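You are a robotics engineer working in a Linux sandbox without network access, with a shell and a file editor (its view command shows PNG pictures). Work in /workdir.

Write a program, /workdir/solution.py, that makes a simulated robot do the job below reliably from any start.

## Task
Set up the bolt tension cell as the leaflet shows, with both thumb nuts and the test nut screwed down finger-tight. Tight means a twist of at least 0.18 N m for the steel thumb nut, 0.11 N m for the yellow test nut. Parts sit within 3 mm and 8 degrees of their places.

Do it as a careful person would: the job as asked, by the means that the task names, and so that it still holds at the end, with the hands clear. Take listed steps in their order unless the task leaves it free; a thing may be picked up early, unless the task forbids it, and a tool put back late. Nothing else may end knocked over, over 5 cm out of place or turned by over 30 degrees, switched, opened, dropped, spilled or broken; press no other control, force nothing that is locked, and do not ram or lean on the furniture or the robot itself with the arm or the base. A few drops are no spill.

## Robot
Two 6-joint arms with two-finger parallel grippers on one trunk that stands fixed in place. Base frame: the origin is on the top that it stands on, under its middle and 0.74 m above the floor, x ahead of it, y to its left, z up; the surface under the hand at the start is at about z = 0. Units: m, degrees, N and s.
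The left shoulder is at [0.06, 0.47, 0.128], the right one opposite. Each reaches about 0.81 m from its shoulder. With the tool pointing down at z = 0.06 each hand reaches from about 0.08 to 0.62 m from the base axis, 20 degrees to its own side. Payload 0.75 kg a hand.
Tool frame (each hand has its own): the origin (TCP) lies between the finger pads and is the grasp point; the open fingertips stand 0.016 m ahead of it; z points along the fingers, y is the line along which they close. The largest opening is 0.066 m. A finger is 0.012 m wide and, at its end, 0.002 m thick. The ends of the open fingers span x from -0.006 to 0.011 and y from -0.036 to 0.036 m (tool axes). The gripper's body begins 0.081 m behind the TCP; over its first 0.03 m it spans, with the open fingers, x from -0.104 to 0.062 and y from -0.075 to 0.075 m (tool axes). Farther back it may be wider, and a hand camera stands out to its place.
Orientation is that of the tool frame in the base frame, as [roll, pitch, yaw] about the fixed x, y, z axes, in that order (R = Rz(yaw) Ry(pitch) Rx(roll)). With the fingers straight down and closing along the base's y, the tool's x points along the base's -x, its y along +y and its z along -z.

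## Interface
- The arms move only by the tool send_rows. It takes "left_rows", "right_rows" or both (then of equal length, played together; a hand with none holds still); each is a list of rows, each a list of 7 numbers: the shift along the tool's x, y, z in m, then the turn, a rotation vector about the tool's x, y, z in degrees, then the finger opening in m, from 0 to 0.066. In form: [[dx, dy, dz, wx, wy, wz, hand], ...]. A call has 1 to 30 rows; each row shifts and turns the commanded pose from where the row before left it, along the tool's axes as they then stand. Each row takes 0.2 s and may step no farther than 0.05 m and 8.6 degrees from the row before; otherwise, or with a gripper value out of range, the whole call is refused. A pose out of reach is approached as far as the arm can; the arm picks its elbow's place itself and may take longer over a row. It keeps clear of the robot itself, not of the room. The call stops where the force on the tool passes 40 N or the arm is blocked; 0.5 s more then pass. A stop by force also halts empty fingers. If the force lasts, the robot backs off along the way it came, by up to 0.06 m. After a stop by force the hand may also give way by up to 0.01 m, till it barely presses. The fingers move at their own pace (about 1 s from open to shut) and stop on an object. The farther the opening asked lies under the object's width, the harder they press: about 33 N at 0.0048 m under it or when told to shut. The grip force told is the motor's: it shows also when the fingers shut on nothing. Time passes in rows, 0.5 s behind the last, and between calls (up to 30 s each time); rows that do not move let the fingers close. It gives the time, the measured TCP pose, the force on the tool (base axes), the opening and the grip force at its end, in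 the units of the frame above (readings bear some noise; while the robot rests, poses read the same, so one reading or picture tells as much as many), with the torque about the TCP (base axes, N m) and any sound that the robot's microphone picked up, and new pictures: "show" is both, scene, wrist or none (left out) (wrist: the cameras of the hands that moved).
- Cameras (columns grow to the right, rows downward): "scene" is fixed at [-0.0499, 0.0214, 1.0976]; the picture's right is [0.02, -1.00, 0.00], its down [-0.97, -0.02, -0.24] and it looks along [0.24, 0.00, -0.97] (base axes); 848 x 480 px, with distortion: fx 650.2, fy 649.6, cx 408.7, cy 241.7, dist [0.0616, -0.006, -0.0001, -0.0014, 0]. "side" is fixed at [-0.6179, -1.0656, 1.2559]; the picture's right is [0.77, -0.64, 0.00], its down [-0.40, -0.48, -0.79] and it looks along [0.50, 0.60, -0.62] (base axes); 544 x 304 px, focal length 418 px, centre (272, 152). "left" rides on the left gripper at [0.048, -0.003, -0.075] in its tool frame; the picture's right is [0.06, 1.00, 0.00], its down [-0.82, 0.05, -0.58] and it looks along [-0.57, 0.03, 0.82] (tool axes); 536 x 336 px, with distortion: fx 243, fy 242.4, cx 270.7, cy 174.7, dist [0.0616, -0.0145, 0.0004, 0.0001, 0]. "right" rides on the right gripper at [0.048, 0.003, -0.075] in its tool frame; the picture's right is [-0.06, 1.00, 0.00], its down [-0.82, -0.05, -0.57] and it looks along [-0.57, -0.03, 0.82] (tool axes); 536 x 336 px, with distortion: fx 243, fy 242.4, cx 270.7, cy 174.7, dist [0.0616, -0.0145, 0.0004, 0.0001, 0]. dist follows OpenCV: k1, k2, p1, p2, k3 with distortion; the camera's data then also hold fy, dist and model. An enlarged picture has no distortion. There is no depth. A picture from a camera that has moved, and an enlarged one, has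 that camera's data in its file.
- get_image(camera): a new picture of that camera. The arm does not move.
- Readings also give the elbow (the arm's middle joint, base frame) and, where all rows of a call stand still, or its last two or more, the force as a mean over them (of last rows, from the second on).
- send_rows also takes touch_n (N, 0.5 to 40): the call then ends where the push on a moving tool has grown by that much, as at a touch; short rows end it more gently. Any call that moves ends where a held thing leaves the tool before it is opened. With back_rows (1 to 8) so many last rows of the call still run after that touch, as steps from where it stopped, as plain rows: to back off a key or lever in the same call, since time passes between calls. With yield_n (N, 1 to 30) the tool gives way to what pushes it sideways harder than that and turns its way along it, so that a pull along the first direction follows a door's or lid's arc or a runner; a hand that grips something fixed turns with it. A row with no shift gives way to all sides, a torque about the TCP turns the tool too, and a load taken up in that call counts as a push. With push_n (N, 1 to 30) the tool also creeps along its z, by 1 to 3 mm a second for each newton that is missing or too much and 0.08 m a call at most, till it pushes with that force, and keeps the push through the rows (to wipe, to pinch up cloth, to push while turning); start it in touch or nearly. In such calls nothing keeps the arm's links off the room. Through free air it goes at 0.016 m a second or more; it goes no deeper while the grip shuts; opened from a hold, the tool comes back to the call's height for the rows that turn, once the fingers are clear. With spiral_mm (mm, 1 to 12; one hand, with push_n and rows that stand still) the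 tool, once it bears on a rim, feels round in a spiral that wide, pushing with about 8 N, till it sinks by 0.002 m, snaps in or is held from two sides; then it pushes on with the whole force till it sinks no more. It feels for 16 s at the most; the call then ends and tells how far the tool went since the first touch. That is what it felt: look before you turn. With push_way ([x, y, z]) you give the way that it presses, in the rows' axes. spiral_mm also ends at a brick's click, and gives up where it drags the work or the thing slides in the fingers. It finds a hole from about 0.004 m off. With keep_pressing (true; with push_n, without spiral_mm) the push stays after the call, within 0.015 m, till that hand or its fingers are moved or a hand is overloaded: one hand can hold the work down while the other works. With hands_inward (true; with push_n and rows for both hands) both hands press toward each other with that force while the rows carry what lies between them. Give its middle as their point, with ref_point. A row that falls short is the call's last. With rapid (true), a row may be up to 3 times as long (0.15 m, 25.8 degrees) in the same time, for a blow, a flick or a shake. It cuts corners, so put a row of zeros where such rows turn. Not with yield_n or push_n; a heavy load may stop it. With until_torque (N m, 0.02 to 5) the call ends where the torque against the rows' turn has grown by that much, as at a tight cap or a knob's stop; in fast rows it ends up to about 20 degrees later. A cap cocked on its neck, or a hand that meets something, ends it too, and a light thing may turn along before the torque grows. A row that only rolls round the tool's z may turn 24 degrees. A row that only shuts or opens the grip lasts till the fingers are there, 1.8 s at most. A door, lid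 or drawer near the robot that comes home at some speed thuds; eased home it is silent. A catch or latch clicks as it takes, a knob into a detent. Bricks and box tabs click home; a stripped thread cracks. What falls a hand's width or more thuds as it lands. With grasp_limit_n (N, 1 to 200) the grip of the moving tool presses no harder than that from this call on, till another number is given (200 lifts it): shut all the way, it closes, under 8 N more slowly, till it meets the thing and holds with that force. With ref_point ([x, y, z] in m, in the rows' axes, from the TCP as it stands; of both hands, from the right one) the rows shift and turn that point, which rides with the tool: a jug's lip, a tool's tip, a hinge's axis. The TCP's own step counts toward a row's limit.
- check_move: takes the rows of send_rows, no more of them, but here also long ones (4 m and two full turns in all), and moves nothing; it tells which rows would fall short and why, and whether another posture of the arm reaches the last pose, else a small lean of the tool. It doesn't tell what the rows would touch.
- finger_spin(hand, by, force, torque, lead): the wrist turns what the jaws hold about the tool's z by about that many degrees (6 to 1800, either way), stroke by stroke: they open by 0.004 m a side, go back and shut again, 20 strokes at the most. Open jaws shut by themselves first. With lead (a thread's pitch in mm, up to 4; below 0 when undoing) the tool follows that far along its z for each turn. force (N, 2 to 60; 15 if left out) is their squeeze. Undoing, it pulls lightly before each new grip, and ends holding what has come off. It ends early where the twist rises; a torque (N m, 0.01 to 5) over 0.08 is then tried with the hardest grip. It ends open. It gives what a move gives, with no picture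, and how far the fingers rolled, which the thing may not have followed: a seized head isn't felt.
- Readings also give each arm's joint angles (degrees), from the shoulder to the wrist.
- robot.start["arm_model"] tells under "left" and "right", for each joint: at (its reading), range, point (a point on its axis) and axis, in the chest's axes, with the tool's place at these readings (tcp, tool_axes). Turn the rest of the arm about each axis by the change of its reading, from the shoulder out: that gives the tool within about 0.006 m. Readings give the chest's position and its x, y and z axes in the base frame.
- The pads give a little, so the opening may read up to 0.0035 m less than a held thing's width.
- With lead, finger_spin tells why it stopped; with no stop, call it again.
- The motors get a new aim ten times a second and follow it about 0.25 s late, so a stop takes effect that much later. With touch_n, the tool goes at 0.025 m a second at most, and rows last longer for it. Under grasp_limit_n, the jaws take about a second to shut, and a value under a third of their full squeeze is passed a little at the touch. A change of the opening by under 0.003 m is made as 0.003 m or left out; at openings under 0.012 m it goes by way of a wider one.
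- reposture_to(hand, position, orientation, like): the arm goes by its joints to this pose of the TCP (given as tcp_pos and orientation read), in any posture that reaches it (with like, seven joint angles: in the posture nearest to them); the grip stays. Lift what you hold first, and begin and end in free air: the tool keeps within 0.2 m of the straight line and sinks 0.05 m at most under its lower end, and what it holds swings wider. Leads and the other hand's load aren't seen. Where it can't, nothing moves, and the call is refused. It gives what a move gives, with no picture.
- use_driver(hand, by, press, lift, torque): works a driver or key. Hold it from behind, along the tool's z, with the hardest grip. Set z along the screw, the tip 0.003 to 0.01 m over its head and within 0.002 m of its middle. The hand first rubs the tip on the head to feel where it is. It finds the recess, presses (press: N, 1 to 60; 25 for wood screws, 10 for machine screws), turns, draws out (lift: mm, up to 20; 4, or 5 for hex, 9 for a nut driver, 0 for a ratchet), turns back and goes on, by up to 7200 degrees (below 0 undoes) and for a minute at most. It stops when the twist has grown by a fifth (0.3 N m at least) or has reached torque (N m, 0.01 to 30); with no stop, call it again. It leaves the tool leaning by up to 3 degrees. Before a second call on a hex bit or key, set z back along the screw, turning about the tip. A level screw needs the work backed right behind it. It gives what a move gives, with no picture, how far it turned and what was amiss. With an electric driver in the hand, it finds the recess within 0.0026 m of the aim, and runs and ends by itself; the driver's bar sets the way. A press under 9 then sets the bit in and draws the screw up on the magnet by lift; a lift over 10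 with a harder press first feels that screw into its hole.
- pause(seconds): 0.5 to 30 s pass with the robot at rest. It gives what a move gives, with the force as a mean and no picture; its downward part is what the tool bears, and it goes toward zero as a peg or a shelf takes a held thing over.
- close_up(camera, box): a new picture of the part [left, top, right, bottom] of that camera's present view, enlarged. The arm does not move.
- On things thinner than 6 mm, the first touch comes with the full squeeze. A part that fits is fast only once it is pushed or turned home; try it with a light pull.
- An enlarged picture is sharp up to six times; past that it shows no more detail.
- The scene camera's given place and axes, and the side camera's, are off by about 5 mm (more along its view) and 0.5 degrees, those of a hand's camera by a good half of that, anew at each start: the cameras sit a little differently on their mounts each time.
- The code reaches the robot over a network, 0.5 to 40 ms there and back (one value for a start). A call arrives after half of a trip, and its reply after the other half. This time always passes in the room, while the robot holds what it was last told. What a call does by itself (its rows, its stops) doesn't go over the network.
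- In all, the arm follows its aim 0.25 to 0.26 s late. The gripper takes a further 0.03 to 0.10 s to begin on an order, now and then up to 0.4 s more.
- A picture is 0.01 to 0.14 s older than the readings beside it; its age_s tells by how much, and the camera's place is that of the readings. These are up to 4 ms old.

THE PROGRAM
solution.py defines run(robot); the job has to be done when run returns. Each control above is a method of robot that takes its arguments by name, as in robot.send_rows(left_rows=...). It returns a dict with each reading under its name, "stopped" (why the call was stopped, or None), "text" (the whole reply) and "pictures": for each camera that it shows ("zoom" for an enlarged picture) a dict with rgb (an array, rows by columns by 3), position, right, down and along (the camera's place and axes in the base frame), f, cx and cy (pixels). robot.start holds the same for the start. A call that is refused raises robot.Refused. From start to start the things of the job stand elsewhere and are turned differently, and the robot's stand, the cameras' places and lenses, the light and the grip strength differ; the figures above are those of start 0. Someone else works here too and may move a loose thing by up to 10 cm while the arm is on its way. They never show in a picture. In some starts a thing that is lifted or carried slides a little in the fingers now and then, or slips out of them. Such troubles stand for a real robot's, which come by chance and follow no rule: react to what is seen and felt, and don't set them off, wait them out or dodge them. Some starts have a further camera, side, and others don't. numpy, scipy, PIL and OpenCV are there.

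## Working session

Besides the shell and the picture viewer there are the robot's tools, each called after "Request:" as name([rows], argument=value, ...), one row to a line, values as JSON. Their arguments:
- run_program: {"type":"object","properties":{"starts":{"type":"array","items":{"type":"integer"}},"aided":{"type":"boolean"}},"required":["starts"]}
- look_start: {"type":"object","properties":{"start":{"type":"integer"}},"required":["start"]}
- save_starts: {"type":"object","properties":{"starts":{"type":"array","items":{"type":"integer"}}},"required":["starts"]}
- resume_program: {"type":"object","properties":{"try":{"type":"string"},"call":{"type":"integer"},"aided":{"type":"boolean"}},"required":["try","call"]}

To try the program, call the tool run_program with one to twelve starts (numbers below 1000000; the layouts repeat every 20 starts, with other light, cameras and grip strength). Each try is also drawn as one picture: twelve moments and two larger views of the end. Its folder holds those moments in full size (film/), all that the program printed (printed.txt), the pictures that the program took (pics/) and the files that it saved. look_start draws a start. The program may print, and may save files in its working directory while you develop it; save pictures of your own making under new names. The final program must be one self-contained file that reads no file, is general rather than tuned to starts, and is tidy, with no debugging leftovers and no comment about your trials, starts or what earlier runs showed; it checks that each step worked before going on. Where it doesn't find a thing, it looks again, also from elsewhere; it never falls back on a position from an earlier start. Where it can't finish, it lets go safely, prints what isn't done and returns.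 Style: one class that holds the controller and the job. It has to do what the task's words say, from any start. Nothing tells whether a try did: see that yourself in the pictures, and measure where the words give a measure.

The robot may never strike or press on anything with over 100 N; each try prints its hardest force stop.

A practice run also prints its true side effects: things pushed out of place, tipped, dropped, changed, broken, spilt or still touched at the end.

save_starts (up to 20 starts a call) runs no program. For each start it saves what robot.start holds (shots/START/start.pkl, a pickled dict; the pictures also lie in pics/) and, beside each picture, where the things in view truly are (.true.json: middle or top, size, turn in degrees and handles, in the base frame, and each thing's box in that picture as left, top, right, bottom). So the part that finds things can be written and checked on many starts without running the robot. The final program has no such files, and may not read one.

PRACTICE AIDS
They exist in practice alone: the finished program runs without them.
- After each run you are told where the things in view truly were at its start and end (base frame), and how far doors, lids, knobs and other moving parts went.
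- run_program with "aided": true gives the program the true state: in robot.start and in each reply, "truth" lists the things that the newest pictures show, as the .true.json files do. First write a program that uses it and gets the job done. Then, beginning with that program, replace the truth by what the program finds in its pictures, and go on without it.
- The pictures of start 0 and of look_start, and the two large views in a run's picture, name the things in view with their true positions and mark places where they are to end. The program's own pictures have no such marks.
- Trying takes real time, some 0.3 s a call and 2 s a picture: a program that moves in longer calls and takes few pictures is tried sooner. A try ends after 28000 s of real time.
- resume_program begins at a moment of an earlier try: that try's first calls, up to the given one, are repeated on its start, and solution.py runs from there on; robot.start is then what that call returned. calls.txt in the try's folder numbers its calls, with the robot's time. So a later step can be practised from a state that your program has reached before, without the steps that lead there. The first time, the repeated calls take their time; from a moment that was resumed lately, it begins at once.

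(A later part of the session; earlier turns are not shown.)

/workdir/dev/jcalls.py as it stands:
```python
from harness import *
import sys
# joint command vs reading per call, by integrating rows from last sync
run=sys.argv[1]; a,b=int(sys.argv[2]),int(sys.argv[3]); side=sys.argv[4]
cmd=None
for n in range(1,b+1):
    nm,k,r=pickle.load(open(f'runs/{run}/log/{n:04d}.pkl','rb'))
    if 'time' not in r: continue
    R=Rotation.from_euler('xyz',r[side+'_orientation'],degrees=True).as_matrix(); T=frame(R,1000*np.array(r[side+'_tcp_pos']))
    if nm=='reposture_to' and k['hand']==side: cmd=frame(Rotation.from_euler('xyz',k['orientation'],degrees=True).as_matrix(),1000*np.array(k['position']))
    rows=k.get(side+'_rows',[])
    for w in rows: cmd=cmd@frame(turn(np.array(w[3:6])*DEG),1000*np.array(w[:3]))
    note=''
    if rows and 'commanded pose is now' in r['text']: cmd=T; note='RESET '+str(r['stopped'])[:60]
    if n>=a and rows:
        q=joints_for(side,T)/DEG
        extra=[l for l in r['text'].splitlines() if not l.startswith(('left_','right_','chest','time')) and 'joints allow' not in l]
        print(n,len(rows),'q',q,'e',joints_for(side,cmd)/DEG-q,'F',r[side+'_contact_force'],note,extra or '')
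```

```bash
cd /workdir; awk '/checkpoint bush/,/checkpoint washer/' runs/017_start41/say.txt | grep -v creep | cut -c1-190 | head -90
```

```text
[481] == checkpoint bush t 784.8 cpu 138
[481] plan bush direct left 0.5 [-27.34  -8.24 138.2   -0.12  40.04   0.53] [-64.34  37.33  58.69   0.8   74.    -4.58] [306.07 -35.99  82.3 ]
[485]   look left 0.88 765 [ 0.03  0.11  0.69 -0.4   0.34  0.09] [0.28 0.14 0.18 0.1  0.09 0.08]
[485]   inspect bush 0.89 [-0.03  0.    0.09 -0.07 -0.    0.  ]
[488]   look left 0.88 945 [ 0.22 -0.34 -0.27  0.12 -0.06 -0.05] [0.29 0.12 0.15 0.14 0.11 0.08]
[488]   inspect bush 0.89 [-0.01  0.    0.02 -0.02 -0.01  0.  ]
[496]  grasp miss [-2.66 -1.99  0.8  -0.98 -1.19  0.17]
[497]  width 20.5 22
[500]   held 0.85 [ 0.06  0.08  0.05 -0.    0.03  0.01]
[500]   look left 0.85 144 [-0.16  0.09  0.14 -0.   -0.05  0.02] [0.25 0.14 0.25 0.13 0.1  0.08]
[503]   held 0.86 [-0.01  0.   -0.01  0.01 -0.02 -0.01]
[503]   look left 0.82 2143 [-0.54  0.58 -0.37 -0.25 -0.06 -0.08] [0.13 0.2  0.15 0.07 0.06 0.05]
[506]   held 0.83 [ 0.   -0.02 -0.04  0.01 -0.06 -0.01]
[506]   look left 0.82 2045 [-0.02  0.24 -0.32 -0.23  0.01 -0.11] [0.11 0.17 0.12 0.07 0.05 0.05]
[512]   held 0.84 [-0.03  0.01  0.08 -0.01  0.03  0.01]
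[512]   look left 0.84 1877 [ 0.01 -0.2   0.06  0.03  0.04  0.02] [0.09 0.15 0.11 0.06 0.04 0.04]
[518]   held 0.83 [-0.02  0.01  0.05 -0.01 -0.03  0.01]
[518]   look left 0.84 1879 [-0.16  0.05  0.18  0.   -0.01  0.03] [0.09 0.14 0.11 0.06 0.04 0.04]
[519]   dipped [ 1.03 -0.26  0.4  -0.   -0.29  0.44]
[520]   pressed [ 0.27 -0.17 -2.11 -0.05 -0.21  0.22]
[521]   pressed [ 0.05 -1.17  9.71 -0.9  -0.33  0.17]
[522]   pressed [ 0.24 -1.44  9.46 -1.34 -0.57  0.08]
[523]   wiggled [306.45 -37.96  85.38]
[527]   held 0.86 [ 0.8   0.03 -0.74 -0.17  1.78  0.16]
[527]   look left 0.81 2050 [-0.34  0.48 -0.   -0.09 -0.08 -0.  ] [0.12 0.18 0.14 0.07 0.05 0.05]
[530]   held 0.86 [ 0.04 -0.01 -0.06  0.    0.04 -0.  ]
[530]   look left 0.8 2143 [-0.06  0.4  -0.12 -0.18  0.   -0.12] [0.11 0.17 0.12 0.07 0.05 0.05]
[536]   held 0.83 [-0.09 -0.    0.15 -0.01 -0.12  0.01]
[536]   look left 0.81 1992 [ 0.07  0.01 -0.24 -0.05 -0.02  0.03] [0.09 0.15 0.12 0.06 0.05 0.04]
[542]   held 0.83 [ 0.02  0.   -0.01  0.02  0.01 -0.02]
[542]   look left 0.82 1948 [-0.23  0.14  0.12 -0.05  0.01  0.  ] [0.09 0.14 0.11 0.06 0.04 0.04]
[546]   held 0.83 [-0.05  0.02  0.06 -0.05 -0.04  0.05]
[546]   look left 0.82 1906 [ 0.04 -0.1  -0.05 -0.   -0.    0.05] [0.09 0.14 0.11 0.06 0.04 0.04]
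[547]   dipped [ 0.31 -0.49  1.66  0.29 -0.2   1.92]
[548]   pressed [-0.87 -1.47  6.65 -0.69 -0.33  0.34]
[549]   pressed [-0.2  -0.81 -2.39 -0.51 -0.24 -0.16]
[550]   pressed [ 0.78 -1.5  10.1  -0.91 -0.56  0.38]
[551]   pressed [ 1.2  -2.24  9.16 -1.53 -0.9  -0.12]
[552]   wiggled [306.71 -37.49  84.9 ]
[556]   held 0.85 [-0.1  -0.09 -0.39  0.49 -3.36 -0.34]
[556]   look left 0.82 2132 [-0.35  0.23  0.17 -0.02 -0.08 -0.08] [0.12 0.18 0.14 0.07 0.05 0.05]
[559]   held 0.83 [ 0.02 -0.01 -0.1   0.01 -0.11 -0.  ]
[559]   look left 0.81 2036 [-0.01  0.22 -0.35 -0.03  0.03  0.07] [0.11 0.16 0.12 0.06 0.05 0.04]
[565]   held 0.82 [-0.04  0.01  0.13 -0.02  0.05  0.  ]
[565]   look left 0.84 1930 [-0.13  0.2   0.14 -0.13 -0.06 -0.05] [0.1  0.16 0.12 0.06 0.05 0.04]
[570]   held 0.83 [ 0.    0.   -0.    0.01  0.02 -0.  ]
[570]   look left 0.83 1848 [-0.09  0.07  0.07 -0.01  0.05 -0.02] [0.09 0.15 0.11 0.06 0.05 0.04]
[571]   dipped [ 0.49  0.29 -1.24 -0.32 -0.67  0.68]
[572]   pressed [-0.15  0.41 -1.87 -0.06 -0.32  0.25]
[573]   pressed [ 0.22 -1.54  7.74 -0.82 -0.39  0.21]
[574]   pressed [ 0.19 -1.42  5.65 -0.95 -0.58 -0.17]
[575]   wiggled [306.23 -37.5   83.23]
[580]   look left 0.83 2846 [ 0.02  0.09 -0.5  -0.02  0.08  0.02] [0.1  0.12 0.09 0.05 0.05 0.04]
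[580]   inspect bush 0.83 [ 0.02 -0.03  0.03 -0.14 -0.08 -0.01]
[580]  released bush [ 0.85 -0.17 83.86  0.83  1.7  59.44]
[580] plan bush direct right 0.0 [59.97 29.43 71.46  1.03 77.61  0.23] [60.45 30.9  69.26  0.   79.83  0.36] [306.07 -35.99  82.3 ]
[585]   look right 0.8 2795 [-0.4  -0.24 -0.29 -0.07  0.01 -0.04] [0.12 0.13 0.09 0.05 0.05 0.03]
[585]   inspect bush 0.76 [-0.02 -0.02 -0.07 -0.17  0.09  0.01]
[588]   look right 0.79 2872 [-0.43  0.22  0.23  0.03 -0.04  0.01] [0.09 0.16 0.07 0.05 0.04 0.04]
[588]   inspect bush 0.78 [-0.01 -0.02 -0.02 -0.1   0.05  0.  ]
[594]  grasp miss [-0.18  0.14  0.85  0.77  0.08 -0.07]
[595]  width 20.5 22
[598]   held 0.67 [-0.33 -0.17  0.98  0.15 -2.07  0.01]
[598]   look right 0.78 2088 [-0.14  0.03  0.04 -0.01 -0.04  0.  ] [0.08 0.12 0.08 0.05 0.04 0.03]
[601]   held 0.75 [-0.13  0.1   0.05 -0.11 -0.52 -0.02]
[601]   look right 0.8 1875 [-0.38 -0.68  0.07  0.1  -0.07 -0.03] [0.14 0.19 0.12 0.07 0.05 0.04]
[604]   held 0.75 [ 0.12  0.   -0.17 -0.02  0.17  0.  ]
[604]   look right 0.79 1989 [-0.06 -0.04 -0.14  0.04  0.08 -0.02] [0.12 0.16 0.1  0.06 0.05 0.04]
[610]   held 0.72 [-0.01  0.01  0.02 -0.02  0.03 -0.  ]
[610]   look right 0.79 1942 [ 0.15  0.25  0.27 -0.11  0.01 -0.02] [0.11 0.14 0.09 0.05 0.05 0.03]
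[614]   held 0.73 [ 0.01  0.   -0.01  0.03  0.01  0.  ]
[614]   look right 0.79 1956 [-0.25 -0.24 -0.   -0.01 -0.02  0.05] [0.1  0.13 0.08 0.05 0.04 0.03]
[615]   dipped [-0.66  0.52  0.06 -0.38 -0.35  3.76]
[616]   pressed [-0.33 -0.29 -2.52 -0.09  0.25  0.15]
[617]   pressed [ 0.22  0.65  5.3   0.36 -0.26  0.17]
[618]   pressed [ 0.59  1.12  2.08  0.61 -0.48  0.06]
[619]   wiggled [305.94 -35.87  80.78]
[624]   look right 0.8 2736 [-0.39  0.17 -0.13  0.03 -0.02  0.03] [0.1  0.13 0.08 0.05 0.05 0.03]
[624]   inspect bush 0.76 [ -0.03  -0.05   0.18  -0.28  -0.51 -59.27]
[624]  released bush [ 0.7  -0.4  81.97 -0.25 -0.53 -0.05]
[624] == checkpoint washer t 1004.4 cpu 168
```

```bash
cd /workdir && awk '/checkpoint bush/,/checkpoint washer/' runs/017_start55/say.txt | grep -v creep | grep -v "look" | cut -c1-170 | head -60
```

```text
[581] == checkpoint bush t 909.6 cpu 166
[581] plan bush direct left 0.35 [-28.91  16.21 105.73  -0.2   48.06   0.96] [-63.75  36.07  60.91   0.71  73.04  -4.07] [308.77 -29.02  82.3 ]
[585]   inspect bush 0.9 [-0.01 -0.    0.02 -0.01 -0.03 -0.  ]
[588]   inspect bush 0.91 [ 0.   -0.   -0.    0.   -0.01 -0.  ]
[596]  grasp miss [-4.52  1.67 -3.17 -0.6  -1.62  0.09]
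[597]  width 20.7 22
[600]   held 0.9 [ 0.2   0.05  0.62 -0.13 -0.18  0.11]
[603]   held 0.83 [-0.02 -0.    0.07  0.03  0.09 -0.02]
[606]   held 0.81 [ 0.08 -0.02 -0.11  0.03  0.03 -0.02]
[612]   held 0.8 [-0.02 -0.    0.02  0.   -0.03 -0.  ]
[618]   held 0.8 [ 0.02 -0.01 -0.03  0.    0.01  0.  ]
[624]   held 0.8 [ 0.01  0.02 -0.02 -0.05 -0.04  0.04]
[629]   dipped [-2.48 -2.91  0.17 -0.85 -1.55  6.99]
[630]   pressed [-2.37 -3.97  7.21 -1.06 -0.45 -0.25]
[631]   pressed [-0.99 -5.17  6.91 -1.86 -0.89 -0.34]
[632]   wiggled [308.52 -32.34 119.54]
[636]   held 0.86 [ 0.2   0.12 -0.25 -0.86  4.1   0.94]
[639]   held 0.86 [ 0.09 -0.01 -0.16 -0.04 -0.04  0.04]
[645]   held 0.84 [ 0.01  0.    0.01  0.03  0.06 -0.03]
[646]   dipped [-1.5  -1.08 -0.94 -0.26  0.04  5.63]
[647]   pressed [-1.03 -0.27 -6.1   0.   -0.03  0.07]
[648]   pressed [ 0.97 -0.45  7.69 -0.67 -0.85  0.26]
[649]   pressed [ 1.07 -0.99  6.12 -1.2  -0.72  0.33]
[650]   wiggled [309.99 -30.54  85.3 ]
[654]   held 0.85 [ 0.33 -0.06 -0.65  0.69  0.15 -0.79]
[657]   held 0.86 [ 0.1  -0.03 -0.17  0.01  0.03 -0.01]
[663]   held 0.84 [ 0.    0.   -0.   -0.01 -0.02  0.01]
[669]   held 0.85 [-0.01  0.01  0.03  0.    0.02 -0.01]
[675]   held 0.85 [-0.   -0.01  0.    0.01  0.02 -0.02]
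[680]   dipped [-1.14 -4.84  1.69 -0.92 -1.6   2.99]
[681]   pressed [-0.77 -3.29  6.94 -1.3  -0.43 -0.31]
[682]   pressed [-0.04 -4.23  6.84 -1.68 -0.72  0.06]
[683]   wiggled [309.71 -31.81 119.43]
[687]   held 0.87 [ 0.02  0.07 -0.08 -0.33  3.19  0.45]
[690]   held 0.89 [ 0.11 -0.01 -0.19 -0.   -0.05  0.  ]
[696]   held 0.85 [ 0.02 -0.01  0.03  0.03  0.09 -0.05]
[699]   held 0.85 [-0.01  0.   -0.   -0.01  0.01  0.01]
[703]   held 0.86 [ 0.   -0.01  0.03  0.02  0.01 -0.03]
[704]   dipped [-1.53 -0.56  1.07 -0.31 -1.25  2.12]
[705]   pressed [-1.19  0.04 -1.25 -0.23 -0.22  0.09]
[706]   pressed [ 0.8  -0.89  7.46 -0.83 -0.58  0.19]
[707]   pressed [ 1.12 -1.25  6.4  -1.19 -0.79  0.05]
[708]   wiggled [309.38 -29.95  85.46]
[709] !! recover  None
[709] == checkpoint recover t 1097.5 cpu 189
[713]   held 0.89 [ 0.27  0.07  7.12 -0.06 -0.75  0.13]
[719]   inspect bush 0.86 [ 0.    0.01 -0.    0.02 -0.   -0.08]
[719]  released bush [-268.84  -14.04   25.29   -0.19    0.33   59.24]
[721] board [304.74 -26.43   0.  ] (0.6977515000300318, 649)
[722]    still bush 0.81
[723]    still washer 0.88
[724]    still test nut 0.81
[724] plan bush direct left 0.36 [-44.35  -0.1  128.4   -0.46  42.05   1.55] [-63.75  36.07  60.91   0.71  73.04  -4.07] [308.77 -29.02  82.3 ]
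[727]   inspect bush 0.87 [-0.02 -0.01 -0.01 -0.    0.02 -0.  ]
[730]   inspect bush 0.87 [-0.01 -0.    0.   -0.01  0.02 -0.  ]
[731]  grasp miss [-0.6   0.39 -0.7   0.09  0.41 -0.17]
[732]  width 20.7 22
[735]   held 0.87 [-0.19  0.07  0.39 -0.22  0.05  0.15]
[738]   held 0.81 [-0.03  0.    0.1   0.03  0.09 -0.02]
[741]   held 0.79 [ 0.02 -0.   -0.04 -0.03 -0.05  0.02]
```

```bash
cd /workdir && ./py dev/jcalls.py 017_start41 519 524 left | cut -c1-200; ./py dev/jcalls.py 017_start41 613 622 right | cut -c1-200; for s in 44 57; do awk '/checkpoint bush/,/checkpoint washer/' runs/017_start$s/say.txt | grep -E "dipped|pressed|wiggled|released|miss|plan|recover" | cut -c1-150 | head -40; echo; done
```

```text
519 8 q [-63.7   35.94  53.97   1.35  79.43  -2.51] e [ 0.09  0.72 -0.53 -0.42  0.17  0.99] F [-2.2, 5.2, -2.0]  
520 8 q [-63.71  35.84  55.96   1.22  77.53  -2.34] e [ 0.13 -0.94 -0.25 -0.74  0.11  1.29] F [2.2, -3.9, -0.5]  
521 17 q [-63.71  35.75  59.78   0.96  73.    -2.35] e [ 0.09  1.29  0.43 -0.45 -0.58  1.18] F [-0.3, 2.6, 14.1]  
522 11 q [-63.7   35.38  60.56   0.96  72.09  -2.25] e [ 0.08  1.78  0.23 -0.22 -0.37  1.08] F [-2.2, 5.1, 14.8]  
523 13 q [-63.74  36.21  60.23   1.03  72.18  -1.73] e [ 0.12  0.93  0.58 -0.29 -0.47  0.54] F [0.3, 0.7, 11.2]  
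524 15 q [-63.76  35.66  52.3    1.06  80.77  -2.39] e [ 0.17  0.65 -0.78 -0.35  0.66  0.87] F [-2.3, 2.2, -2.1]  
615 7 q [57.44 32.04 58.76  4.95 92.89 -9.64] e [-0.06  0.82 -0.23  0.14  0.02  0.28] F [-0.7, -1.4, 0.5]  
616 10 q [57.03 32.08 60.55  5.71 91.15 -6.48] e [-0.1  -0.98  0.32  0.09 -0.45  0.69] F [2.0, 4.0, 1.1]  
617 17 q [57.21 32.24 64.6   5.52 86.27 -6.37] e [ 0.16  0.94  0.84 -0.03 -0.9   0.61] F [-0.9, -2.8, 13.3]  
618 9 q [57.23 32.18 65.31  5.47 85.29 -6.25] e [-0.03  1.12  0.68  0.19 -0.58  0.47] F [-0.7, -2.0, 10.8]  
619 13 q [57.23 32.13 66.11  5.5  84.67 -5.4 ] e [-0.03  1.19 -0.14  0.16  0.05 -0.38] F [-1.9, -3.7, 5.3]  
620 2 q [57.17 32.15 66.08  5.59 84.7  -5.57] e [ 0.07 -0.91 -0.19 -0.   -0.06  0.41] F [-1.7, -1.9, -9.2]  
621 2 q [57.27 32.07 66.15  5.51 84.59 -5.47] e [-0.04 -0.83 -0.26  0.08  0.05  0.3 ] F [0.8, 0.4, -1.0]  
622 10 q [57.21 30.77 60.3   5.53 90.98 -5.52] e [ 0.04 -1.67 -0.2   0.04  0.02  0.35] F [0.7, 0.4, -1.4]  
[469] plan bush direct left 0.53 [-25.93  -6.9  136.75  -1.39  40.2    6.14] [-63.81  37.49  58.42   0.71  74.12  -4.06] [310.73 -34.39  82.3 ]
[484]  grasp miss [-1.85 -1.3  -0.36 -1.36 -1.06  0.09]
[517]   dipped [-1.21 -1.91  0.95 -0.57 -0.91  3.4 ]
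[518]   pressed [-0.1  -1.21  3.43 -0.64 -0.56  0.26]
[519]   pressed [ 0.36 -1.43 -0.76 -0.8  -0.31  0.05]
[520]   pressed [ 0.13 -1.83 10.05 -1.04 -0.69  0.3 ]
[521]   pressed [ 0.4  -2.24 10.08 -1.37 -0.76  0.11]
[522]   wiggled [311.45 -36.19  86.54]
[552]   dipped [-2.13 -1.17  1.09  0.29 -2.61 12.93]
[553]   pressed [-1.19 -0.59  1.43 -0.19  0.09  0.43]
[554]   pressed [ 0.47 -0.72  7.25 -0.5  -0.45  0.28]
[555]   pressed [ 0.59 -0.93  6.38 -1.18 -0.7   0.16]
[556]   wiggled [311.37 -35.75  86.29]
[586]   dipped [ 1.13 -2.97  0.59 -0.88 -1.03  1.1 ]
[587]   pressed [ 1.07 -2.05  1.51 -0.86 -0.44  0.07]
[588]   pressed [ 1.14 -2.83 10.49 -1.25 -0.77  0.24]
[589]   pressed [ 1.66 -3.76 10.45 -1.9  -0.89 -0.02]
[590]   wiggled [311.91 -39.14  92.47]
[620]   dipped [ 1.36 -0.6   1.35 -0.78 -1.18  1.46]
[621]   pressed [ 0.06 -1.23  2.2  -0.7  -0.12  0.18]
[622]   pressed [ 0.79 -2.44 10.36 -1.2  -0.73 -0.07]
[623]   pressed [ 0.98 -3.03 10.41 -1.74 -0.8  -0.05]
[624]   wiggled [311.62 -38.43  92.52]
[625] !! recover  None
[625] == checkpoint recover t 1038.8 cpu 169
[635]  released bush [-270.79  -14.57   24.07   -0.65    0.03   58.95]
[640] plan bush direct left 0.53 [-44.18   0.58 127.88  -1.34  41.76   2.63] [-63.81  37.49  58.42   0.71  74.12  -4.06] [310.73 -34.39  82.3 ]
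[647]  grasp miss [-0.13  0.55  0.84 -0.03 -0.   -0.41]
[658]   dipped [ 0.81  0.09 -4.68  0.03  0.13 -0.02]
[659]   pressed [ 0.51  0.46 -1.44  0.03  0.13 -0.05]
[660]   pressed [ 0.4  -0.75  5.33 -0.49 -0.18  0.05]
[661]   pressed [ 0.43 -1.06  5.02 -0.84 -0.36  0.1 ]
[662]   wiggled [310.92 -35.46  83.65]
[673]   dipped [ 0.31  0.57 -5.01  0.67  0.79  0.73]
[674]   pressed [ 0.15 -0.16 -2.17 -0.15  0.14  0.21]
[675]   pressed [ 0.04 -0.75  8.58 -0.75 -0.5  -0.11]
[676]   pressed [ 0.58 -0.69  5.43 -0.98 -0.51 -0.05]
[677]   wiggled [311.32 -35.63  83.7 ]
[678] !! recover  None
[678] == checkpoint recover t 1132.4 cpu 181

[645] plan bush direct left 0.4 [-23.52   6.96 119.4    2.44  43.82 -11.4 ] [-63.77  36.55  60.08   0.72  73.4   -4.15] [309.48 -30.83  82.3 ]
[660]  grasp miss [ 0.42 -1.    2.05 -1.48 -0.   -0.5 ]
[693]   dipped [ 2.63  1.05  3.47 -0.01  0.57 -7.85]
[694]   pressed [ 2.87  0.14  7.38 -0.8  -0.75  0.15]
[695]   pressed [ 0.37 -1.4   0.14 -0.75 -0.26  0.17]
[696]   pressed [ 2.27 -1.41  9.93 -0.93 -0.72 -0.11]
[697]   pressed [ 2.68 -2.52  9.17 -1.49 -0.82  0.43]
[698]   wiggled [312.44 -33.7   90.65]
[728]   dipped [ 3.32  0.13  2.    0.54  0.36 -8.44]
[729]   pressed [ 2.08 -0.95  4.23 -0.53 -0.58  0.29]
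[730]   pressed [ 0.87 -0.94 -3.17 -0.68 -0.33  0.19]
[731]   pressed [ 1.83 -1.29 10.46 -0.97 -0.62  0.11]
[732]   pressed [ 2.34 -2.81  9.51 -1.6  -0.77  0.23]
[733]   wiggled [312.11 -34.26  90.99]
[753]   dipped [ 2.5  -1.91  2.9   0.47  0.45 -3.36]
[754]   pressed [ 1.78 -1.36  4.76 -0.65 -0.78  0.31]
[755]   pressed [ 1.23 -1.94 -1.49 -0.72 -0.26  0.18]
[756]   pressed [ 2.38 -2.13 10.07 -1.05 -0.68  0.11]
[757]   pressed [ 2.58 -2.81  9.82 -1.6  -0.79  0.33]
[758]   wiggled [312.06 -34.46  91.49]
[784]   dipped [ 2.94 -1.24  2.48 -0.54  0.29 -0.27]
[785]   pressed [ 4.66 -1.58  6.49 -1.01 -0.75  0.23]
[786]   pressed [ 3.97 -4.34  5.94 -1.73 -0.97  0.24]
[787]   wiggled [312.89 -35.56 118.31]
[788] !! recover  None
[788] == checkpoint recover t 1345.4 cpu 209
[799]  released bush [-270.6   -15.82   23.76    0.1    -0.85   42.47]
[805] plan bush direct left 0.39 [-45.41   0.1  128.49   0.42  41.41  -1.9 ] [-63.77  36.55  60.08   0.72  73.4   -4.15] [309.48 -30.83  82.3 ]
[812]  grasp miss [-0.34  0.14  0.93  0.18  0.15 -0.23]
[823]   dipped [ 0.45  0.39 -4.22  0.56  0.39  0.15]
[824]   pressed [ 0.3   0.57 -3.78  0.34  0.36  0.08]
[825]   pressed [-0.48 -1.05  3.97 -0.51 -0.03 -0.12]
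[826]   pressed [-0.21 -1.68  3.04 -0.81 -0.33 -0.03]
[827]   wiggled [309.17 -32.37  81.93]
[832]  released bush [ 0.97 -0.26 83.63 -1.42  2.67 -0.29]
```

```bash
cd /workdir && for s in 41 43 44 48 49 55 57 59; do echo "== $s"; grep -E "checkpoint|dipped|pressed|wiggled|released" runs/017_start$s/say.txt | awk '/checkpoint holder/,/checkpoint thumb/' | cut -c1-90 | awk '{printf "%s |", $0} /released/{print ""}' | sed 's/  */ /g' | cut -c1-420; done
```

```text
== 41
[63] == checkpoint holder t 132.1 cpu 49 |[92] dipped [-0.18 -0.21 -1.94 0.11 -0.08 -0.17] |[93] pressed [-0.15 -0.52 -0.28 -0.19 -0.16 -0.05] |[98] released holder [ 0.46 -0.05 35.84 0.16 -0.42 -0.13] |
[98] == checkpoint bolt t 185.5 cpu 59 |[120] dipped [ 0.6 0.06 -3.55 -0.03 0.03 -0.64] |[121] pressed [ 0.61 0.42 -0.17 0.11 -0.13 -0.1 ] |[126] released bolt [-0.71 0.56 74.17 -0.07 -0.09 60.24] |
[126] == checkpoint ring t 221.1 cpu 65 |[148] dipped [-1.13 1.53 -6.1 0.54 0.38 -0.27] |[149] pressed [ 0.47 0.06 -1.98 0.07 0.01 0.05] |[150] pressed [ 1.02 0.04 0.42 -0.25 -0.06 0.05] |[155] released ring [-0.45 0.79 60.5 -0.19 0.27 -0.01] |
[155] == checkpoint sleeve t 264.1 cpu 73 |[184] dipped [-0.71 0.93 -4.08 0.71 0.06 1.26] |[185] pressed [-0.86 1.17 -1.19 -0.24 0.09 0.17] |[186] pressed [ 0.36 -0.28 -0.02 -0.32 -0.19 -0.01] |[191] released sleeve [-55.05 0.11 53.05 -0.08 0.13 -0.01] |
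[191] == checkpoint sleeve t 309.6 cpu 81 |[210] dipped [ 0.46 0.41 -2.69 0.16 0.08 0.09] |[211] pressed [ 0.63 -0.42 -3.28 -0.03 -0.13 0.1 ] |[212] pressed [-0.31 0.42 -0.61 0.19 0.03 0.08] |[217] released sleeve [54.22 -0.29 52.23 -0.25 0.28 -0. ] |
[217] == checkpoint plate t 356.8 cpu 89 |[247] dipped [-0.66 -1.05 -2.74 0.04 -0.57 -0.06] |[248] pressed [-0.29 -0.23 -1.15 0.28 -0.23 0.11] |[249] pressed [-0.26 -0.16 -0.48 -0.03 -0.05 0.1 ] |[254] released plate [ 0.08 -0.05 75.61 0.23 0.09 0.14] |
[254] == checkpoint thumb nut t 403.5 cpu 99 |
== 43
[74] == checkpoint holder t 150.2 cpu 67 |[92] dipped [-0.23 -0.37 -1.85 -0.14 0.44 0.06] |[93] pressed [ 0.23 -0.12 -0.33 -0.02 -0.05 -0.05] |[98] released holder [ 1.35 -0.29 37.62 -0.06 -2.02 -0.15] |
[117] dipped [-0. -0.27 -1.9 -0.06 0.16 0.44] |[118] pressed [-0.06 -0.44 -0.4 0.05 0.09 -0.08] |[123] released holder [ 0.99 -0.26 37.2 0.22 -1.65 -0.16] |
[123] == checkpoint bolt t 210.4 cpu 79 |[149] dipped [ 0.35 -0.37 -2.39 -0.04 0.34 1.68] |[150] pressed [ 0.26 -0.84 -0.69 -0.24 -0.09 -0.02] |[155] released bolt [ 0.28 0.23 74.11 -0.04 -0. 60.56] |
[155] == checkpoint ring t 259.8 cpu 86 |[184] dipped [-1.3 -0.58 -3.39 0.08 0.4 -0.17] |[185] pressed [-0.8 1.18 -2.86 0.26 0.28 0.1 ] |[186] pressed [ 0.45 -0.21 -0.2 -0.1 -0.11 -0.07] |[191] released ring [-0.15 0.6 60.28 -0.23 0.17 0.03] |
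[191] == checkpoint sleeve t 308.9 cpu 95 |[215] dipped [-0.35 0.87 -4.19 0.43 -0.29 0.82] |[216] pressed [-0.59 0.41 -2.51 0. 0.16 0.17] |[217] pressed [ 0.14 -0.34 -0.72 -0. -0.02 -0.27] |[222] released sleeve [-55.09 0.42 53.17 -0.1 0.09 -0.01] |
[222] == checkpoint sleeve t 349.4 cpu 103 |[246] dipped [ 0.06 0.83 -3.29 -0.29 0.61 2.84] |[247] pressed [-1.28 0.48 -2.28 -0.05 0.17 0.1 ] |[248] pressed [-0.36 0.39 0.23 0.16 -0.18 -0.05] |[253] released sleeve [55.46 -0.72 54.77 -0.11 0.22 8.63] |
[281] dipped [ 0.7 0.83 -2.1 -0.19 -0.02 0.22] |[282] pressed [-0.71 -0.45 -3.7 0.04 -0.01 -0.21] |[283] pressed [-0.46 -0.39 -0.4 -0.17 0.05 0.09] |[288] released sleeve [55.29 -0.64 52.84 -0.16 -0.03 15.09] |
[288] == checkpoint plate t 442.5 cpu 118 |[311] dipped [-0.42 -0.1 -3.41 -0.26 -0.05 -0.09] |[312] pressed [-0.91 0.31 -1.67 0.14 0.05 -0.01] |[313] pressed [-0.68 0.1 -0.2 0.03 0.05 -0.03] |[318] released plate [-0.03 -0.49 75.52 0.36 0.18 -0.02] |
[318] == checkpoint thumb nut t 482.4 cpu 127 |
== 44
[63] == checkpoint holder t 140.1 cpu 55 |[89] dipped [ 0.01 0.01 -4.39 0.37 -0.07 -0.02] |[90] pressed [-0.28 -0.45 -0.08 -0.02 -0.07 0.09] |[95] released holder [-0.03 -0.36 35.7 0. -0.32 -0.1 ] |
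[95] == checkpoint bolt t 189.9 cpu 63 |[119] dipped [-0.03 -1.09 -4.99 -0.23 0.07 0.25] |[120] pressed [ 0.08 0.04 1.1 -0.06 -0.09 -0.23] |[125] released bolt [ 0.5 -0.15 74.12 0.08 -0.02 -0.16] |
[125] == checkpoint ring t 237.4 cpu 70 |[148] dipped [ 0.12 1.52 -5.28 0.96 0.2 1.3 ] |[149] pressed [-0.06 0.86 -3.58 0.27 0.15 -0.11] |[150] pressed [ 0.69 -0.49 0.18 -0.36 0.17 0.31] |[155] released ring [ 1.47 0.37 60.54 0.55 -2.78 -0.3 ] |
[155] == checkpoint sleeve t 290.6 cpu 79 |[185] dipped [-0.2 0.87 -4.79 0.61 0.5 1.61] |[186] pressed [ 0.15 0.81 -1.92 0.2 -0.07 -0.06] |[187] pressed [ 0.26 -0.1 0.08 0.11 0.11 0.28] |[192] released sleeve [-54.7 0.22 53.02 -0.13 0.08 -0.02] |
[192] == checkpoint sleeve t 341.6 cpu 87 |[212] dipped [-0.21 -0.42 -4.83 -0.61 0.34 0.3 ] |[213] pressed [-0.06 0.02 -2.55 -0.26 0.13 0.03] |[214] pressed [ 0.2 0.35 -0.18 -0.07 0.09 0.14] |[219] released sleeve [54.61 0.14 52.9 -0.14 0.04 0. ] |
[219] == checkpoint plate t 390.1 cpu 94 |[242] dipped [-0.35 -0.66 -6.2 -0.35 -0.13 0.06] |[243] pressed [-0.56 -0.23 -1.7 -0.25 -0.13 -0.03] |[244] pressed [-0.1 -0.51 -0.31 -0.15 -0.02 0.02] |[249] released plate [ 0.32 0.14 75.55 0.44 0.22 0.06] |
[249] == checkpoint thumb nut t 430.4 cpu 103 |
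== 48
[61] == checkpoint holder t 139.5 cpu 57 |[90] dipped [-0.1 0.74 -1.12 -0.15 -0.57 0.14] |[91] pressed [-0.18 0.39 -0.14 -0.24 -0.1 0.01] |[96] released holder [-1.45 -0.65 37.29 0.35 1.54 0.15] |
[96] == checkpoint bolt t 191.5 cpu 66 |[119] dipped [-0.42 0.9 -0.97 -0.38 -0.16 0.22] |[120] pressed [ 0.24 -0.42 0.02 -0.07 -0.11 0.05] |[125] released bolt [ 0.08 -0. 74.25 0.02 -0.36 -0.5 ] |
[125] == checkpoint ring t 227.4 cpu 72 |[149] dipped [-0.61 0.78 -4.64 0.79 0.84 -0.75] |[150] pressed [ 0.02 0.14 -2.13 -0.07 -0.04 -0.17] |[151] pressed [ 1.03 -0.97 0.92 -0.25 -0.27 0.4 ] |[156] released ring [ 0.44 0.49 60.43 -0.49 0.28 0.12] |
[156] == checkpoint sleeve t 273.9 cpu 81 |[182] released sleeve [-144.06 -17.66 31.76 -0.64 -0.18 159.79] |
[203] dipped [ 0.23 -0.41 -2.92 0.17 0.26 0.22] |[204] pressed [ 0.28 0.41 -1.44 0.26 0.07 -0.14] |[205] pressed [-0.13 0.19 -0.39 0.29 0.04 0.05] |[210] released sleeve [-55.49 0.15 52.35 0.23 0.3 150.06] |
[210] == checkpoint sleeve t 358.0 cpu 94 |[234] dipped [ 0.87 -0.23 -2.59 -0.19 -0.16 0.16] |[235] pressed [-0.28 -0.8 -2.02 0. -0.03 0.09] |[236] pressed [ 0.15 -0.39 0.09 0.1 -0.03 0.27] |[241] released sleeve [54.86 -0.11 52.89 -0.17 -0.1 0. ] |
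[241] == checkpoint plate t 408.2 cpu 102 |[265] dipped [ 0.06 -0.52 -2.64 -0.59 0.69 -0.07] |[266] pressed [-0.11 -0.46 -0.59 0.12 0.1 -0.01] |[267] pressed [-0.19 -0.43 -0.59 -0.07 0. 0.03] |[272] released plate [ 0.33 -0.27 75.62 0.15 0.24 0.04] |
[272] == checkpoint thumb nut t 451.6 cpu 111 |
== 49
[62] == checkpoint holder t 142.8 cpu 61 |[82] dipped [-0.22 0.25 -2.08 -0.01 0.09 -0.21] |[83] pressed [-0.41 0.2 -0.09 -0.1 0.09 0.1 ] |[88] released holder [-0.23 -0.39 36.04 0.14 -0.34 0.06] |
[88] == checkpoint bolt t 187.0 cpu 68 |[111] dipped [-0.01 0.45 -4.01 0.28 -0.01 0.53] |[112] pressed [-0.43 0.73 -0.21 0.19 -0.06 0.24] |[117] released bolt [-0.58 -0.48 73.41 0.02 -0.14 0.14] |
[117] == checkpoint ring t 222.4 cpu 74 |[129] == checkpoint recover t 242.3 cpu 78 |[162] dipped [-0.38 0.4 -2.8 0.34 0.27 -0.28] |[163] pressed [-0.2 0.67 -1.62 0.18 0.11 0.13] |[164] pressed [0.12 0.31 0.37 0.19 0.1 0.08] |[169] released ring [-0.2 0.18 59.96 0.22 0.45 75.09] |
[169] == checkpoint sleeve t 297.4 cpu 89 |[188] dipped [-0.8 0.73 -4.67 0.54 0.18 -0.16] |[189] pressed [-0.77 0.25 -1.21 0.23 0.12 -0.16] |[190] pressed [-0.09 -0.29 -0.27 -0.01 -0.04 -0.11] |[195] released sleeve [-54.81 -0.11 53.23 -0.05 0.1 -0.01] |
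[195] == checkpoint sleeve t 334.9 cpu 95 |[219] dipped [-0.5 -1.17 -1.38 0.7 -0.34 -0.07] |[220] pressed [-0.52 -0.82 -2.68 -0.09 -0.08 -0.1 ] |[221] pressed [-0.22 -0.98 -0.77 -0.16 -0.16 -0. ] |[226] released sleeve [55.1 -0.06 52.25 -0.23 0.2 0. ] |
[226] == checkpoint plate t 385.5 cpu 103 |[239] == checkpoint recover t 405.8 cpu 108 |[272] dipped [-0.54 0.01 -5.55 -0.46 0.21 -0.16] |[273] pressed [-0.53 -0.26 -4.34 -0.46 0.21 -0.06] |[274] pressed [-0.46 -0.12 -0.08 -0.07 -0.01 -0.09] |[279] released plate [ 0.34 -0.2 76.12 0.47 -0.18 0.18] |
[279] == checkpoint thumb nut t 464.3 cpu 122 |
== 55
[88] == checkpoint holder t 147.0 cpu 64 |[114] released holder [-211.17 13.88 24.29 0.11 -0.21 74.73] |
[148] dipped [-0.57 0.2 -4.56 -0.39 -0.21 0. ] |[149] pressed [ 0.27 -0.59 0.01 -0.28 -0.22 0.03] |[154] released holder [-0.07 0.01 35.73 0.1 -0.27 0.01] |
[154] == checkpoint bolt t 250.6 cpu 81 |[181] dipped [-0.3 -0.84 -1.97 0.16 -0.35 -0.66] |[182] pressed [ 0.45 -0.24 0.75 0.41 0.09 -0.15] |[187] released bolt [ 0.52 -0.16 73.9 0.11 0.33 -0.38] |
[187] == checkpoint ring t 301.2 cpu 88 |[206] dipped [ 0.16 0.52 -6.53 0.96 0.45 0.38] |[207] pressed [-0.66 0.97 -3.13 0.01 0.01 -0.12] |[208] pressed [-0.03 -0.48 0.64 -0.51 -0.05 0.37] |[213] released ring [ 0.33 -0.35 60.17 -0.13 0.33 75.39] |
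[213] == checkpoint sleeve t 349.1 cpu 96 |[249] dipped [ 0.15 0.1 -2.77 0.48 0.5 0. ] |[250] pressed [ 0.45 0.58 -1.73 0.14 0.07 -0.07] |[251] pressed [ 0.09 -0.07 0.01 0.04 0.1 0.36] |[256] released sleeve [-54.71 0.33 52.84 -0.07 0.1 -0.04] |
[256] == checkpoint sleeve t 401.7 cpu 104 |[281] dipped [ 0.97 0.69 -3.81 -0.46 0.41 3.23] |[282] pressed [ 0.49 -0.21 -2.96 -0.23 0.05 -0.08] |[283] pressed [ 0.79 0.57 -0.33 0.09 -0.02 0.15] |[288] released sleeve [55.07 0.02 52.52 -0.24 0.34 -0. ] |
[288] == checkpoint plate t 453.4 cpu 112 |[300] == checkpoint recover t 472.4 cpu 115 |[327] == checkpoint recover t 513.5 cpu 125 |[340] == checkpoint thumb nut t 525.4 cpu 129 |
== 57
[65] == checkpoint holder t 142.2 cpu 60 |[87] dipped [-0.6 0.2 -1.63 0.23 -0.2 0.32] |[88] pressed [-0.63 0.26 -0.12 0.23 0.11 -0.07] |[93] released holder [-0.32 -0.33 35.96 0.21 0.06 0.05] |
[93] == checkpoint bolt t 188.1 cpu 69 |[114] dipped [-0.24 -0.88 -3.06 0.22 -0.03 0.21] |[115] pressed [-0.5 -0.23 1.45 0.22 -0.04 0.01] |[116] pressed [ 0.03 0.41 0.41 0.48 -0.22 0.01] |[121] released bolt [ 0.21 -0.36 74.48 -0.33 -0.57 0.31] |
[121] == checkpoint ring t 236.6 cpu 76 |[146] dipped [ 0.23 0.87 -4.97 0.48 0.25 -0.03] |[147] pressed [ 0.39 1.35 -5.14 0.5 0.03 -0.05] |[148] pressed [ 0.33 -0.18 0.79 0.14 0.19 0.16] |[153] released ring [ 0.1 0.23 60.48 -0.4 0.12 0.12] |
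[153] == checkpoint sleeve t 288.9 cpu 85 |[175] dipped [-0.24 0.52 -1.96 0.04 -0.05 0.06] |[176] pressed [-0.53 0.75 -2.77 0.04 -0.05 0.01] |[177] pressed [-0.05 0.31 -0.29 -0.06 -0.08 -0.12] |[182] released sleeve [-55.3 0.12 52.78 -0.16 0.18 -0.02] |
[182] == checkpoint sleeve t 329.0 cpu 91 |[201] dipped [-0.78 -0.78 -2.37 -0.41 0.12 0.2 ] |[202] pressed [-0.55 -0.32 -2.68 -0.33 0.06 0.2 ] |[203] pressed [-0.36 -0.02 -0.69 -0.2 0.1 0.2 ] |[208] released sleeve [54.94 -0.24 52.39 -0.22 0.21 -0. ] |
[208] == checkpoint plate t 375.9 cpu 98 |[230] dipped [-1.01 -0.62 -2.73 -0.26 0.08 -0.12] |[231] pressed [-0.92 -0. -3.31 -0.26 0.19 0.18] |[232] pressed [-0.71 0.13 -0.61 -0.16 0.19 0.17] |[237] released plate [ 0.14 -0.2 75.58 0.41 0.13 -0.08] |
[237] == checkpoint thumb nut t 415.2 cpu 106 |
== 59
[66] == checkpoint holder t 146.4 cpu 66 |[85] dipped [ 0.19 -0.68 -1.21 -0.24 0.43 0.01] |[86] pressed [-0.38 -0.11 -0.36 -0.17 -0.08 -0.06] |[91] released holder [ 0.33 -0.44 35.73 0.11 -0.04 179.97] |
[91] == checkpoint bolt t 183.8 cpu 72 |[115] dipped [-0.64 -0.25 -1.77 -0.11 -0.54 0.06] |[116] pressed [-0.66 -0.78 -0.01 0.23 -0.21 -0. ] |[121] released bolt [ 0.89 -0.63 73.94 0.01 0.25 0.18] |
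[121] == checkpoint ring t 221.0 cpu 80 |[143] dipped [-1.24 1.55 -6.58 0.82 0.4 -1.01] |[144] pressed [ 0.44 1.86 -4.87 0.63 0.22 0.14] |[145] pressed [ 0.08 -0.64 -0.12 0.02 0.05 0.06] |[150] released ring [ 0.12 0.17 60.15 -0.02 0.12 45.09] |
[150] == checkpoint sleeve t 271.5 cpu 89 |[171] dipped [-0.17 -0.65 -3.29 -0.64 0.2 -0.09] |[172] pressed [-0.8 -0.16 -2.45 0.04 0.15 0.21] |[173] pressed [ 0.18 -0.17 0.35 -0.08 0.14 0.08] |[178] released sleeve [-54.74 -0.2 52.61 -0.28 -0.07 0. ] |
[178] == checkpoint sleeve t 321.7 cpu 96 |[200] dipped [-0.14 0.01 -2.67 -0.06 0.01 -6.01] |[201] pressed [-0.41 -0.7 -2.78 0.01 -0.03 -0.06] |[202] pressed [-0.13 -0.27 -0.38 -0.19 0.06 -0.28] |[207] released sleeve [55.58 -0.14 52.58 -0.28 -0.03 0. ] |
[207] == checkpoint plate t 363.3 cpu 103 |[231] dipped [-0.44 -0.13 -3.89 -0.14 -0.3 0.01] |[232] pressed [-0.62 -0.49 -4.33 -0.24 0.28 0.06] |[233] pressed [-0.1 -0.22 -0.73 0.05 0.07 -0. ] |[238] released plate [ 0.25 0.02 75.79 0.66 -0.02 0.02] |
[238] == checkpoint thumb nut t 404.2 cpu 112 |
```

```bash
cd /workdir && cat dev/exp6.py; ls runs | tail -5; cat runs/018*/say.txt | cut -c1-170 | head -120
```

```text
from harness import *
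def main(robot):
    st=robot.start; side='left' if st['left_grip_force']>5 else 'right'
    out=open('say.txt','a')
    def state(r):
        R=Rotation.from_euler('xyz',r[side+'_orientation'],degrees=True).as_matrix(); T=frame(R,1000*np.array(r[side+'_tcp_pos']))
        return T,joints_for(side,T)/DEG
    def send(rows,**o): return robot.send_rows(**{side+'_rows':rows},**o)
    def roll(d,w=0): return [0,0,0,0,0,d,w]
    r=send([roll(6)]*29,until_torque=0.08); print(r['stopped'],file=out)
    for rep in range(3):
        T0,q0=state(r); cmd=0
        for k in range(18 if rep==0 else 10):
            d=2 if k else 0; cmd+=d
            r=send([roll(d)]+[roll(0)]*2); ms=[r[side+'_moment'][2]]
            for _ in range(3): r=send([roll(0)]*2); ms.append(r[side+'_moment'][2])
            T,q=state(r)
            print(rep,'cmd',cmd,'q %.1f lag %.2f'%(q[5]-q0[5],cmd-q[5]+q0[5]),'M %.3f'%np.mean(ms),ms,'dp',(inverse(T0)@T)[:3,3],'F',r.get(side+'_mean force'),r[side+'_grip_width'],r[side+'_grip_force'],file=out,flush=True)
        if rep==0: print(r['text'],file=out)
        r=send([roll(0,.038)]*2); r=send([roll(-15,.038)]*2+[roll(0,.038)]); r=send([roll(0)]*2)
017_start49
017_start55
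017_start57
017_start59
018_start57
stopped in row 20 (right hand): the torque grew by the amount asked; the commanded pose is now the measured one
0 cmd 0 q -0.5 lag 0.46 M -0.092 [-0.13, -0.09, -0.08, -0.07] dp [0. 0. 0.] F [0.02, -0.57, 0.32] 0.0248 23.9
0 cmd 2 q 0.7 lag 1.32 M 0.125 [0.16, 0.14, 0.11, 0.09] dp [-0.01  0.1   0.1 ] F [1.55, 1.58, 4.1] 0.0248 24.3
0 cmd 4 q 2.4 lag 1.64 M 0.170 [0.19, 0.16, 0.16, 0.17] dp [-0.01  0.1   0.1 ] F [0.91, 1.21, 0.8] 0.0248 24.5
0 cmd 6 q 3.9 lag 2.13 M 0.173 [0.19, 0.2, 0.16, 0.14] dp [0.09 0.11 0.1 ] F [0.14, 1.16, 2.02] 0.0248 23.7
0 cmd 8 q 6.5 lag 1.49 M 0.145 [0.21, 0.13, 0.14, 0.1] dp [0.49 0.15 0.1 ] F [-0.88, -1.82, -0.04] 0.0248 24.3
0 cmd 10 q 8.2 lag 1.76 M 0.152 [0.21, 0.13, 0.16, 0.11] dp [0.39 0.14 0.1 ] F [-0.23, -1.28, 0.68] 0.0248 24.1
0 cmd 12 q 10.5 lag 1.50 M 0.100 [0.12, 0.13, 0.08, 0.07] dp [-0.02  0.2   0.1 ] F [1.55, 2.19, 3.79] 0.0248 24.0
0 cmd 14 q 12.2 lag 1.77 M 0.117 [0.13, 0.14, 0.11, 0.09] dp [0.08 0.21 0.19] F [0.04, 0.91, 2.29] 0.0248 23.6
0 cmd 16 q 14.5 lag 1.54 M 0.085 [0.11, 0.1, 0.08, 0.05] dp [0.38 0.24 0.09] F [-1.0, -2.17, -0.12] 0.0245 24.3
0 cmd 18 q 16.3 lag 1.70 M 0.102 [0.12, 0.11, 0.09, 0.09] dp [0.28 0.23 0.09] F [-0.27, -1.27, 0.04] 0.0245 24.2
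0 cmd 20 q 18.7 lag 1.28 M 0.107 [0.13, 0.09, 0.09, 0.12] dp [0.17 0.32 0.09] F [0.61, -0.49, 0.31] 0.0245 24.2
0 cmd 22 q 20.3 lag 1.65 M 0.173 [0.21, 0.18, 0.17, 0.13] dp [0.17 0.32 0.09] F [1.22, 1.9, 2.21] 0.0245 24.2
0 cmd 24 q 22.2 lag 1.77 M 0.163 [0.19, 0.19, 0.14, 0.13] dp [0.17 0.32 0.19] F [0.9, 1.8, 3.47] 0.0245 23.9
0 cmd 26 q 23.7 lag 2.28 M 0.203 [0.24, 0.18, 0.2, 0.19] dp [0.46 0.45 0.09] F [-0.92, -1.29, 0.23] 0.0245 23.8
0 cmd 28 q 26.1 lag 1.89 M 0.190 [0.24, 0.21, 0.17, 0.14] dp [0.36 0.44 0.19] F [-0.76, -1.08, 0.04] 0.0245 23.9
0 cmd 30 q 28.1 lag 1.93 M 0.198 [0.24, 0.21, 0.17, 0.17] dp [0.26 0.43 0.09] F [-0.38, -1.27, 0.1] 0.0245 24.1
0 cmd 32 q 30.4 lag 1.62 M 0.180 [0.21, 0.18, 0.19, 0.14] dp [0.15 0.52 0.09] F [-0.7, -1.31, 0.0] 0.0248 23.9
0 cmd 34 q 31.8 lag 2.23 M 0.163 [0.21, 0.17, 0.15, 0.12] dp [0.25 0.53 0.19] F [0.74, 0.85, 0.43] 0.0248 23.9
time: 845.9
left_tcp_pos: [0.2536, 0.6724, 0.228]
left_orientation: [-176.9, -1.1, -132.3]
left_contact_force: [-0.4, -0.3, 0.6]
left_mean force: [-0.24, -0.14, 0.08]
left_moment: [0.02, 0.02, -0.02]
left_grip_width: 0.0394
left_grip_force: 0.0
left_joint angles: [-48.5, -14.3, 0.0, 105.4, 3.1, 90.0, -0.8]
left_elbow: [0.0491, 0.4579, 0.4332]
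right_tcp_pos: [0.3076, -0.0859, 0.104]
right_orientation: [-179.1, 0.8, -116.7]
right_contact_force: [0.7, 1.1, 0.4]
right_mean force: [0.74, 0.85, 0.43]
right_moment: [-0.03, 0.05, 0.12]
right_grip_width: 0.0248
right_grip_force: 23.9
right_joint angles: [57.6, 21.5, 0.0, 84.3, -0.9, 73.4, -5.5]
right_elbow: [0.1489, -0.3301, 0.3849]
right joints allow a turn about the tool's z of: [180.0, -170.0]
chest position: [0.0002, 0.0, 0.1281]
chest axes: [[1.0, 0.0, 0.0], [0.0, 1.0, 0.0], [0.0, 0.0, 1.0]]
1 cmd 0 q -0.0 lag 0.02 M -0.015 [0.01, -0.02, -0.02, -0.03] dp [0. 0. 0.] F [-1.16, -1.46, 0.02] 0.0248 24.3
1 cmd 2 q 0.9 lag 1.15 M 0.178 [0.22, 0.17, 0.19, 0.13] dp [-0.1 -0.   0. ] F [-0.91, -1.25, 0.12] 0.0248 24.2
1 cmd 4 q 2.8 lag 1.23 M 0.227 [0.28, 0.23, 0.19, 0.21] dp [-0.1 -0.   0. ] F [-1.47, -2.19, 0.08] 0.0248 23.9
1 cmd 6 q 5.4 lag 0.61 M 0.175 [0.21, 0.16, 0.19, 0.14] dp [-0.3   0.09 -0.  ] F [0.49, -0.57, 0.27] 0.0248 24.0
1 cmd 8 q 7.1 lag 0.92 M 0.190 [0.2, 0.22, 0.18, 0.16] dp [-0.4   0.08 -0.1 ] F [-0.83, -1.87, 0.08] 0.0248 24.2
1 cmd 10 q 9.1 lag 0.89 M 0.122 [0.14, 0.15, 0.1, 0.1] dp [-0.5   0.08 -0.1 ] F [-1.35, -1.03, 0.23] 0.0248 24.0
1 cmd 12 q 11.3 lag 0.66 M 0.117 [0.14, 0.11, 0.11, 0.11] dp [-0.5   0.08 -0.1 ] F [-0.46, -1.04, 0.11] 0.0248 24.1
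1 cmd 14 q 13.4 lag 0.56 M 0.107 [0.13, 0.11, 0.07, 0.12] dp [-0.51  0.18 -0.  ] F [1.32, 1.7, 1.45] 0.0248 24.0
1 cmd 16 q 15.3 lag 0.66 M 0.102 [0.11, 0.11, 0.12, 0.07] dp [-0.51  0.18 -0.  ] F [1.29, 1.79, 1.53] 0.0245 23.9
1 cmd 18 q 17.5 lag 0.53 M 0.068 [0.09, 0.04, 0.09, 0.05] dp [-0.51  0.18 -0.  ] F [1.3, 1.72, 1.45] 0.0245 23.5
2 cmd 0 q 0.1 lag -0.05 M 0.037 [0.05, 0.03, 0.04, 0.03] dp [0. 0. 0.] F [-0.07, -0.31, 0.8] 0.0248 24.1
2 cmd 2 q 1.6 lag 0.41 M 0.140 [0.18, 0.12, 0.13, 0.13] dp [-0.12  0.07 -0.  ] F [-0.24, -0.8, -0.05] 0.0248 24.0
2 cmd 4 q 3.2 lag 0.85 M 0.150 [0.18, 0.11, 0.18, 0.13] dp [-0.12  0.07 -0.  ] F [-1.08, -2.47, -0.2] 0.0248 23.8
2 cmd 6 q 5.5 lag 0.51 M 0.115 [0.16, 0.13, 0.1, 0.07] dp [-0.22  0.05 -0.  ] F [-0.75, -0.84, 0.26] 0.0248 23.9
2 cmd 8 q 7.6 lag 0.37 M 0.090 [0.1, 0.13, 0.07, 0.06] dp [-0.24  0.14 -0.  ] F [1.38, 2.16, 1.76] 0.0248 24.0
2 cmd 10 q 9.7 lag 0.28 M 0.138 [0.16, 0.14, 0.15, 0.1] dp [-0.24  0.15  0.1 ] F [1.19, 1.86, 1.89] 0.0248 24.2
2 cmd 12 q 11.6 lag 0.41 M 0.152 [0.18, 0.15, 0.14, 0.14] dp [-0.15  0.17 -0.  ] F [1.27, 1.78, 1.71] 0.0248 24.0
2 cmd 14 q 13.2 lag 0.85 M 0.168 [0.23, 0.14, 0.16, 0.14] dp [-0.15  0.17 -0.  ] F [-1.43, -1.78, 0.19] 0.0248 24.2
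2 cmd 16 q 15.5 lag 0.46 M 0.190 [0.25, 0.2, 0.17, 0.14] dp [-0.15  0.17 -0.  ] F [-1.07, -1.52, 0.08] 0.0248 23.8
2 cmd 18 q 17.0 lag 1.04 M 0.195 [0.24, 0.19, 0.18, 0.17] dp [-0.15  0.17 -0.  ] F [0.4, 1.28, 0.45] 0.0248 24.1
```

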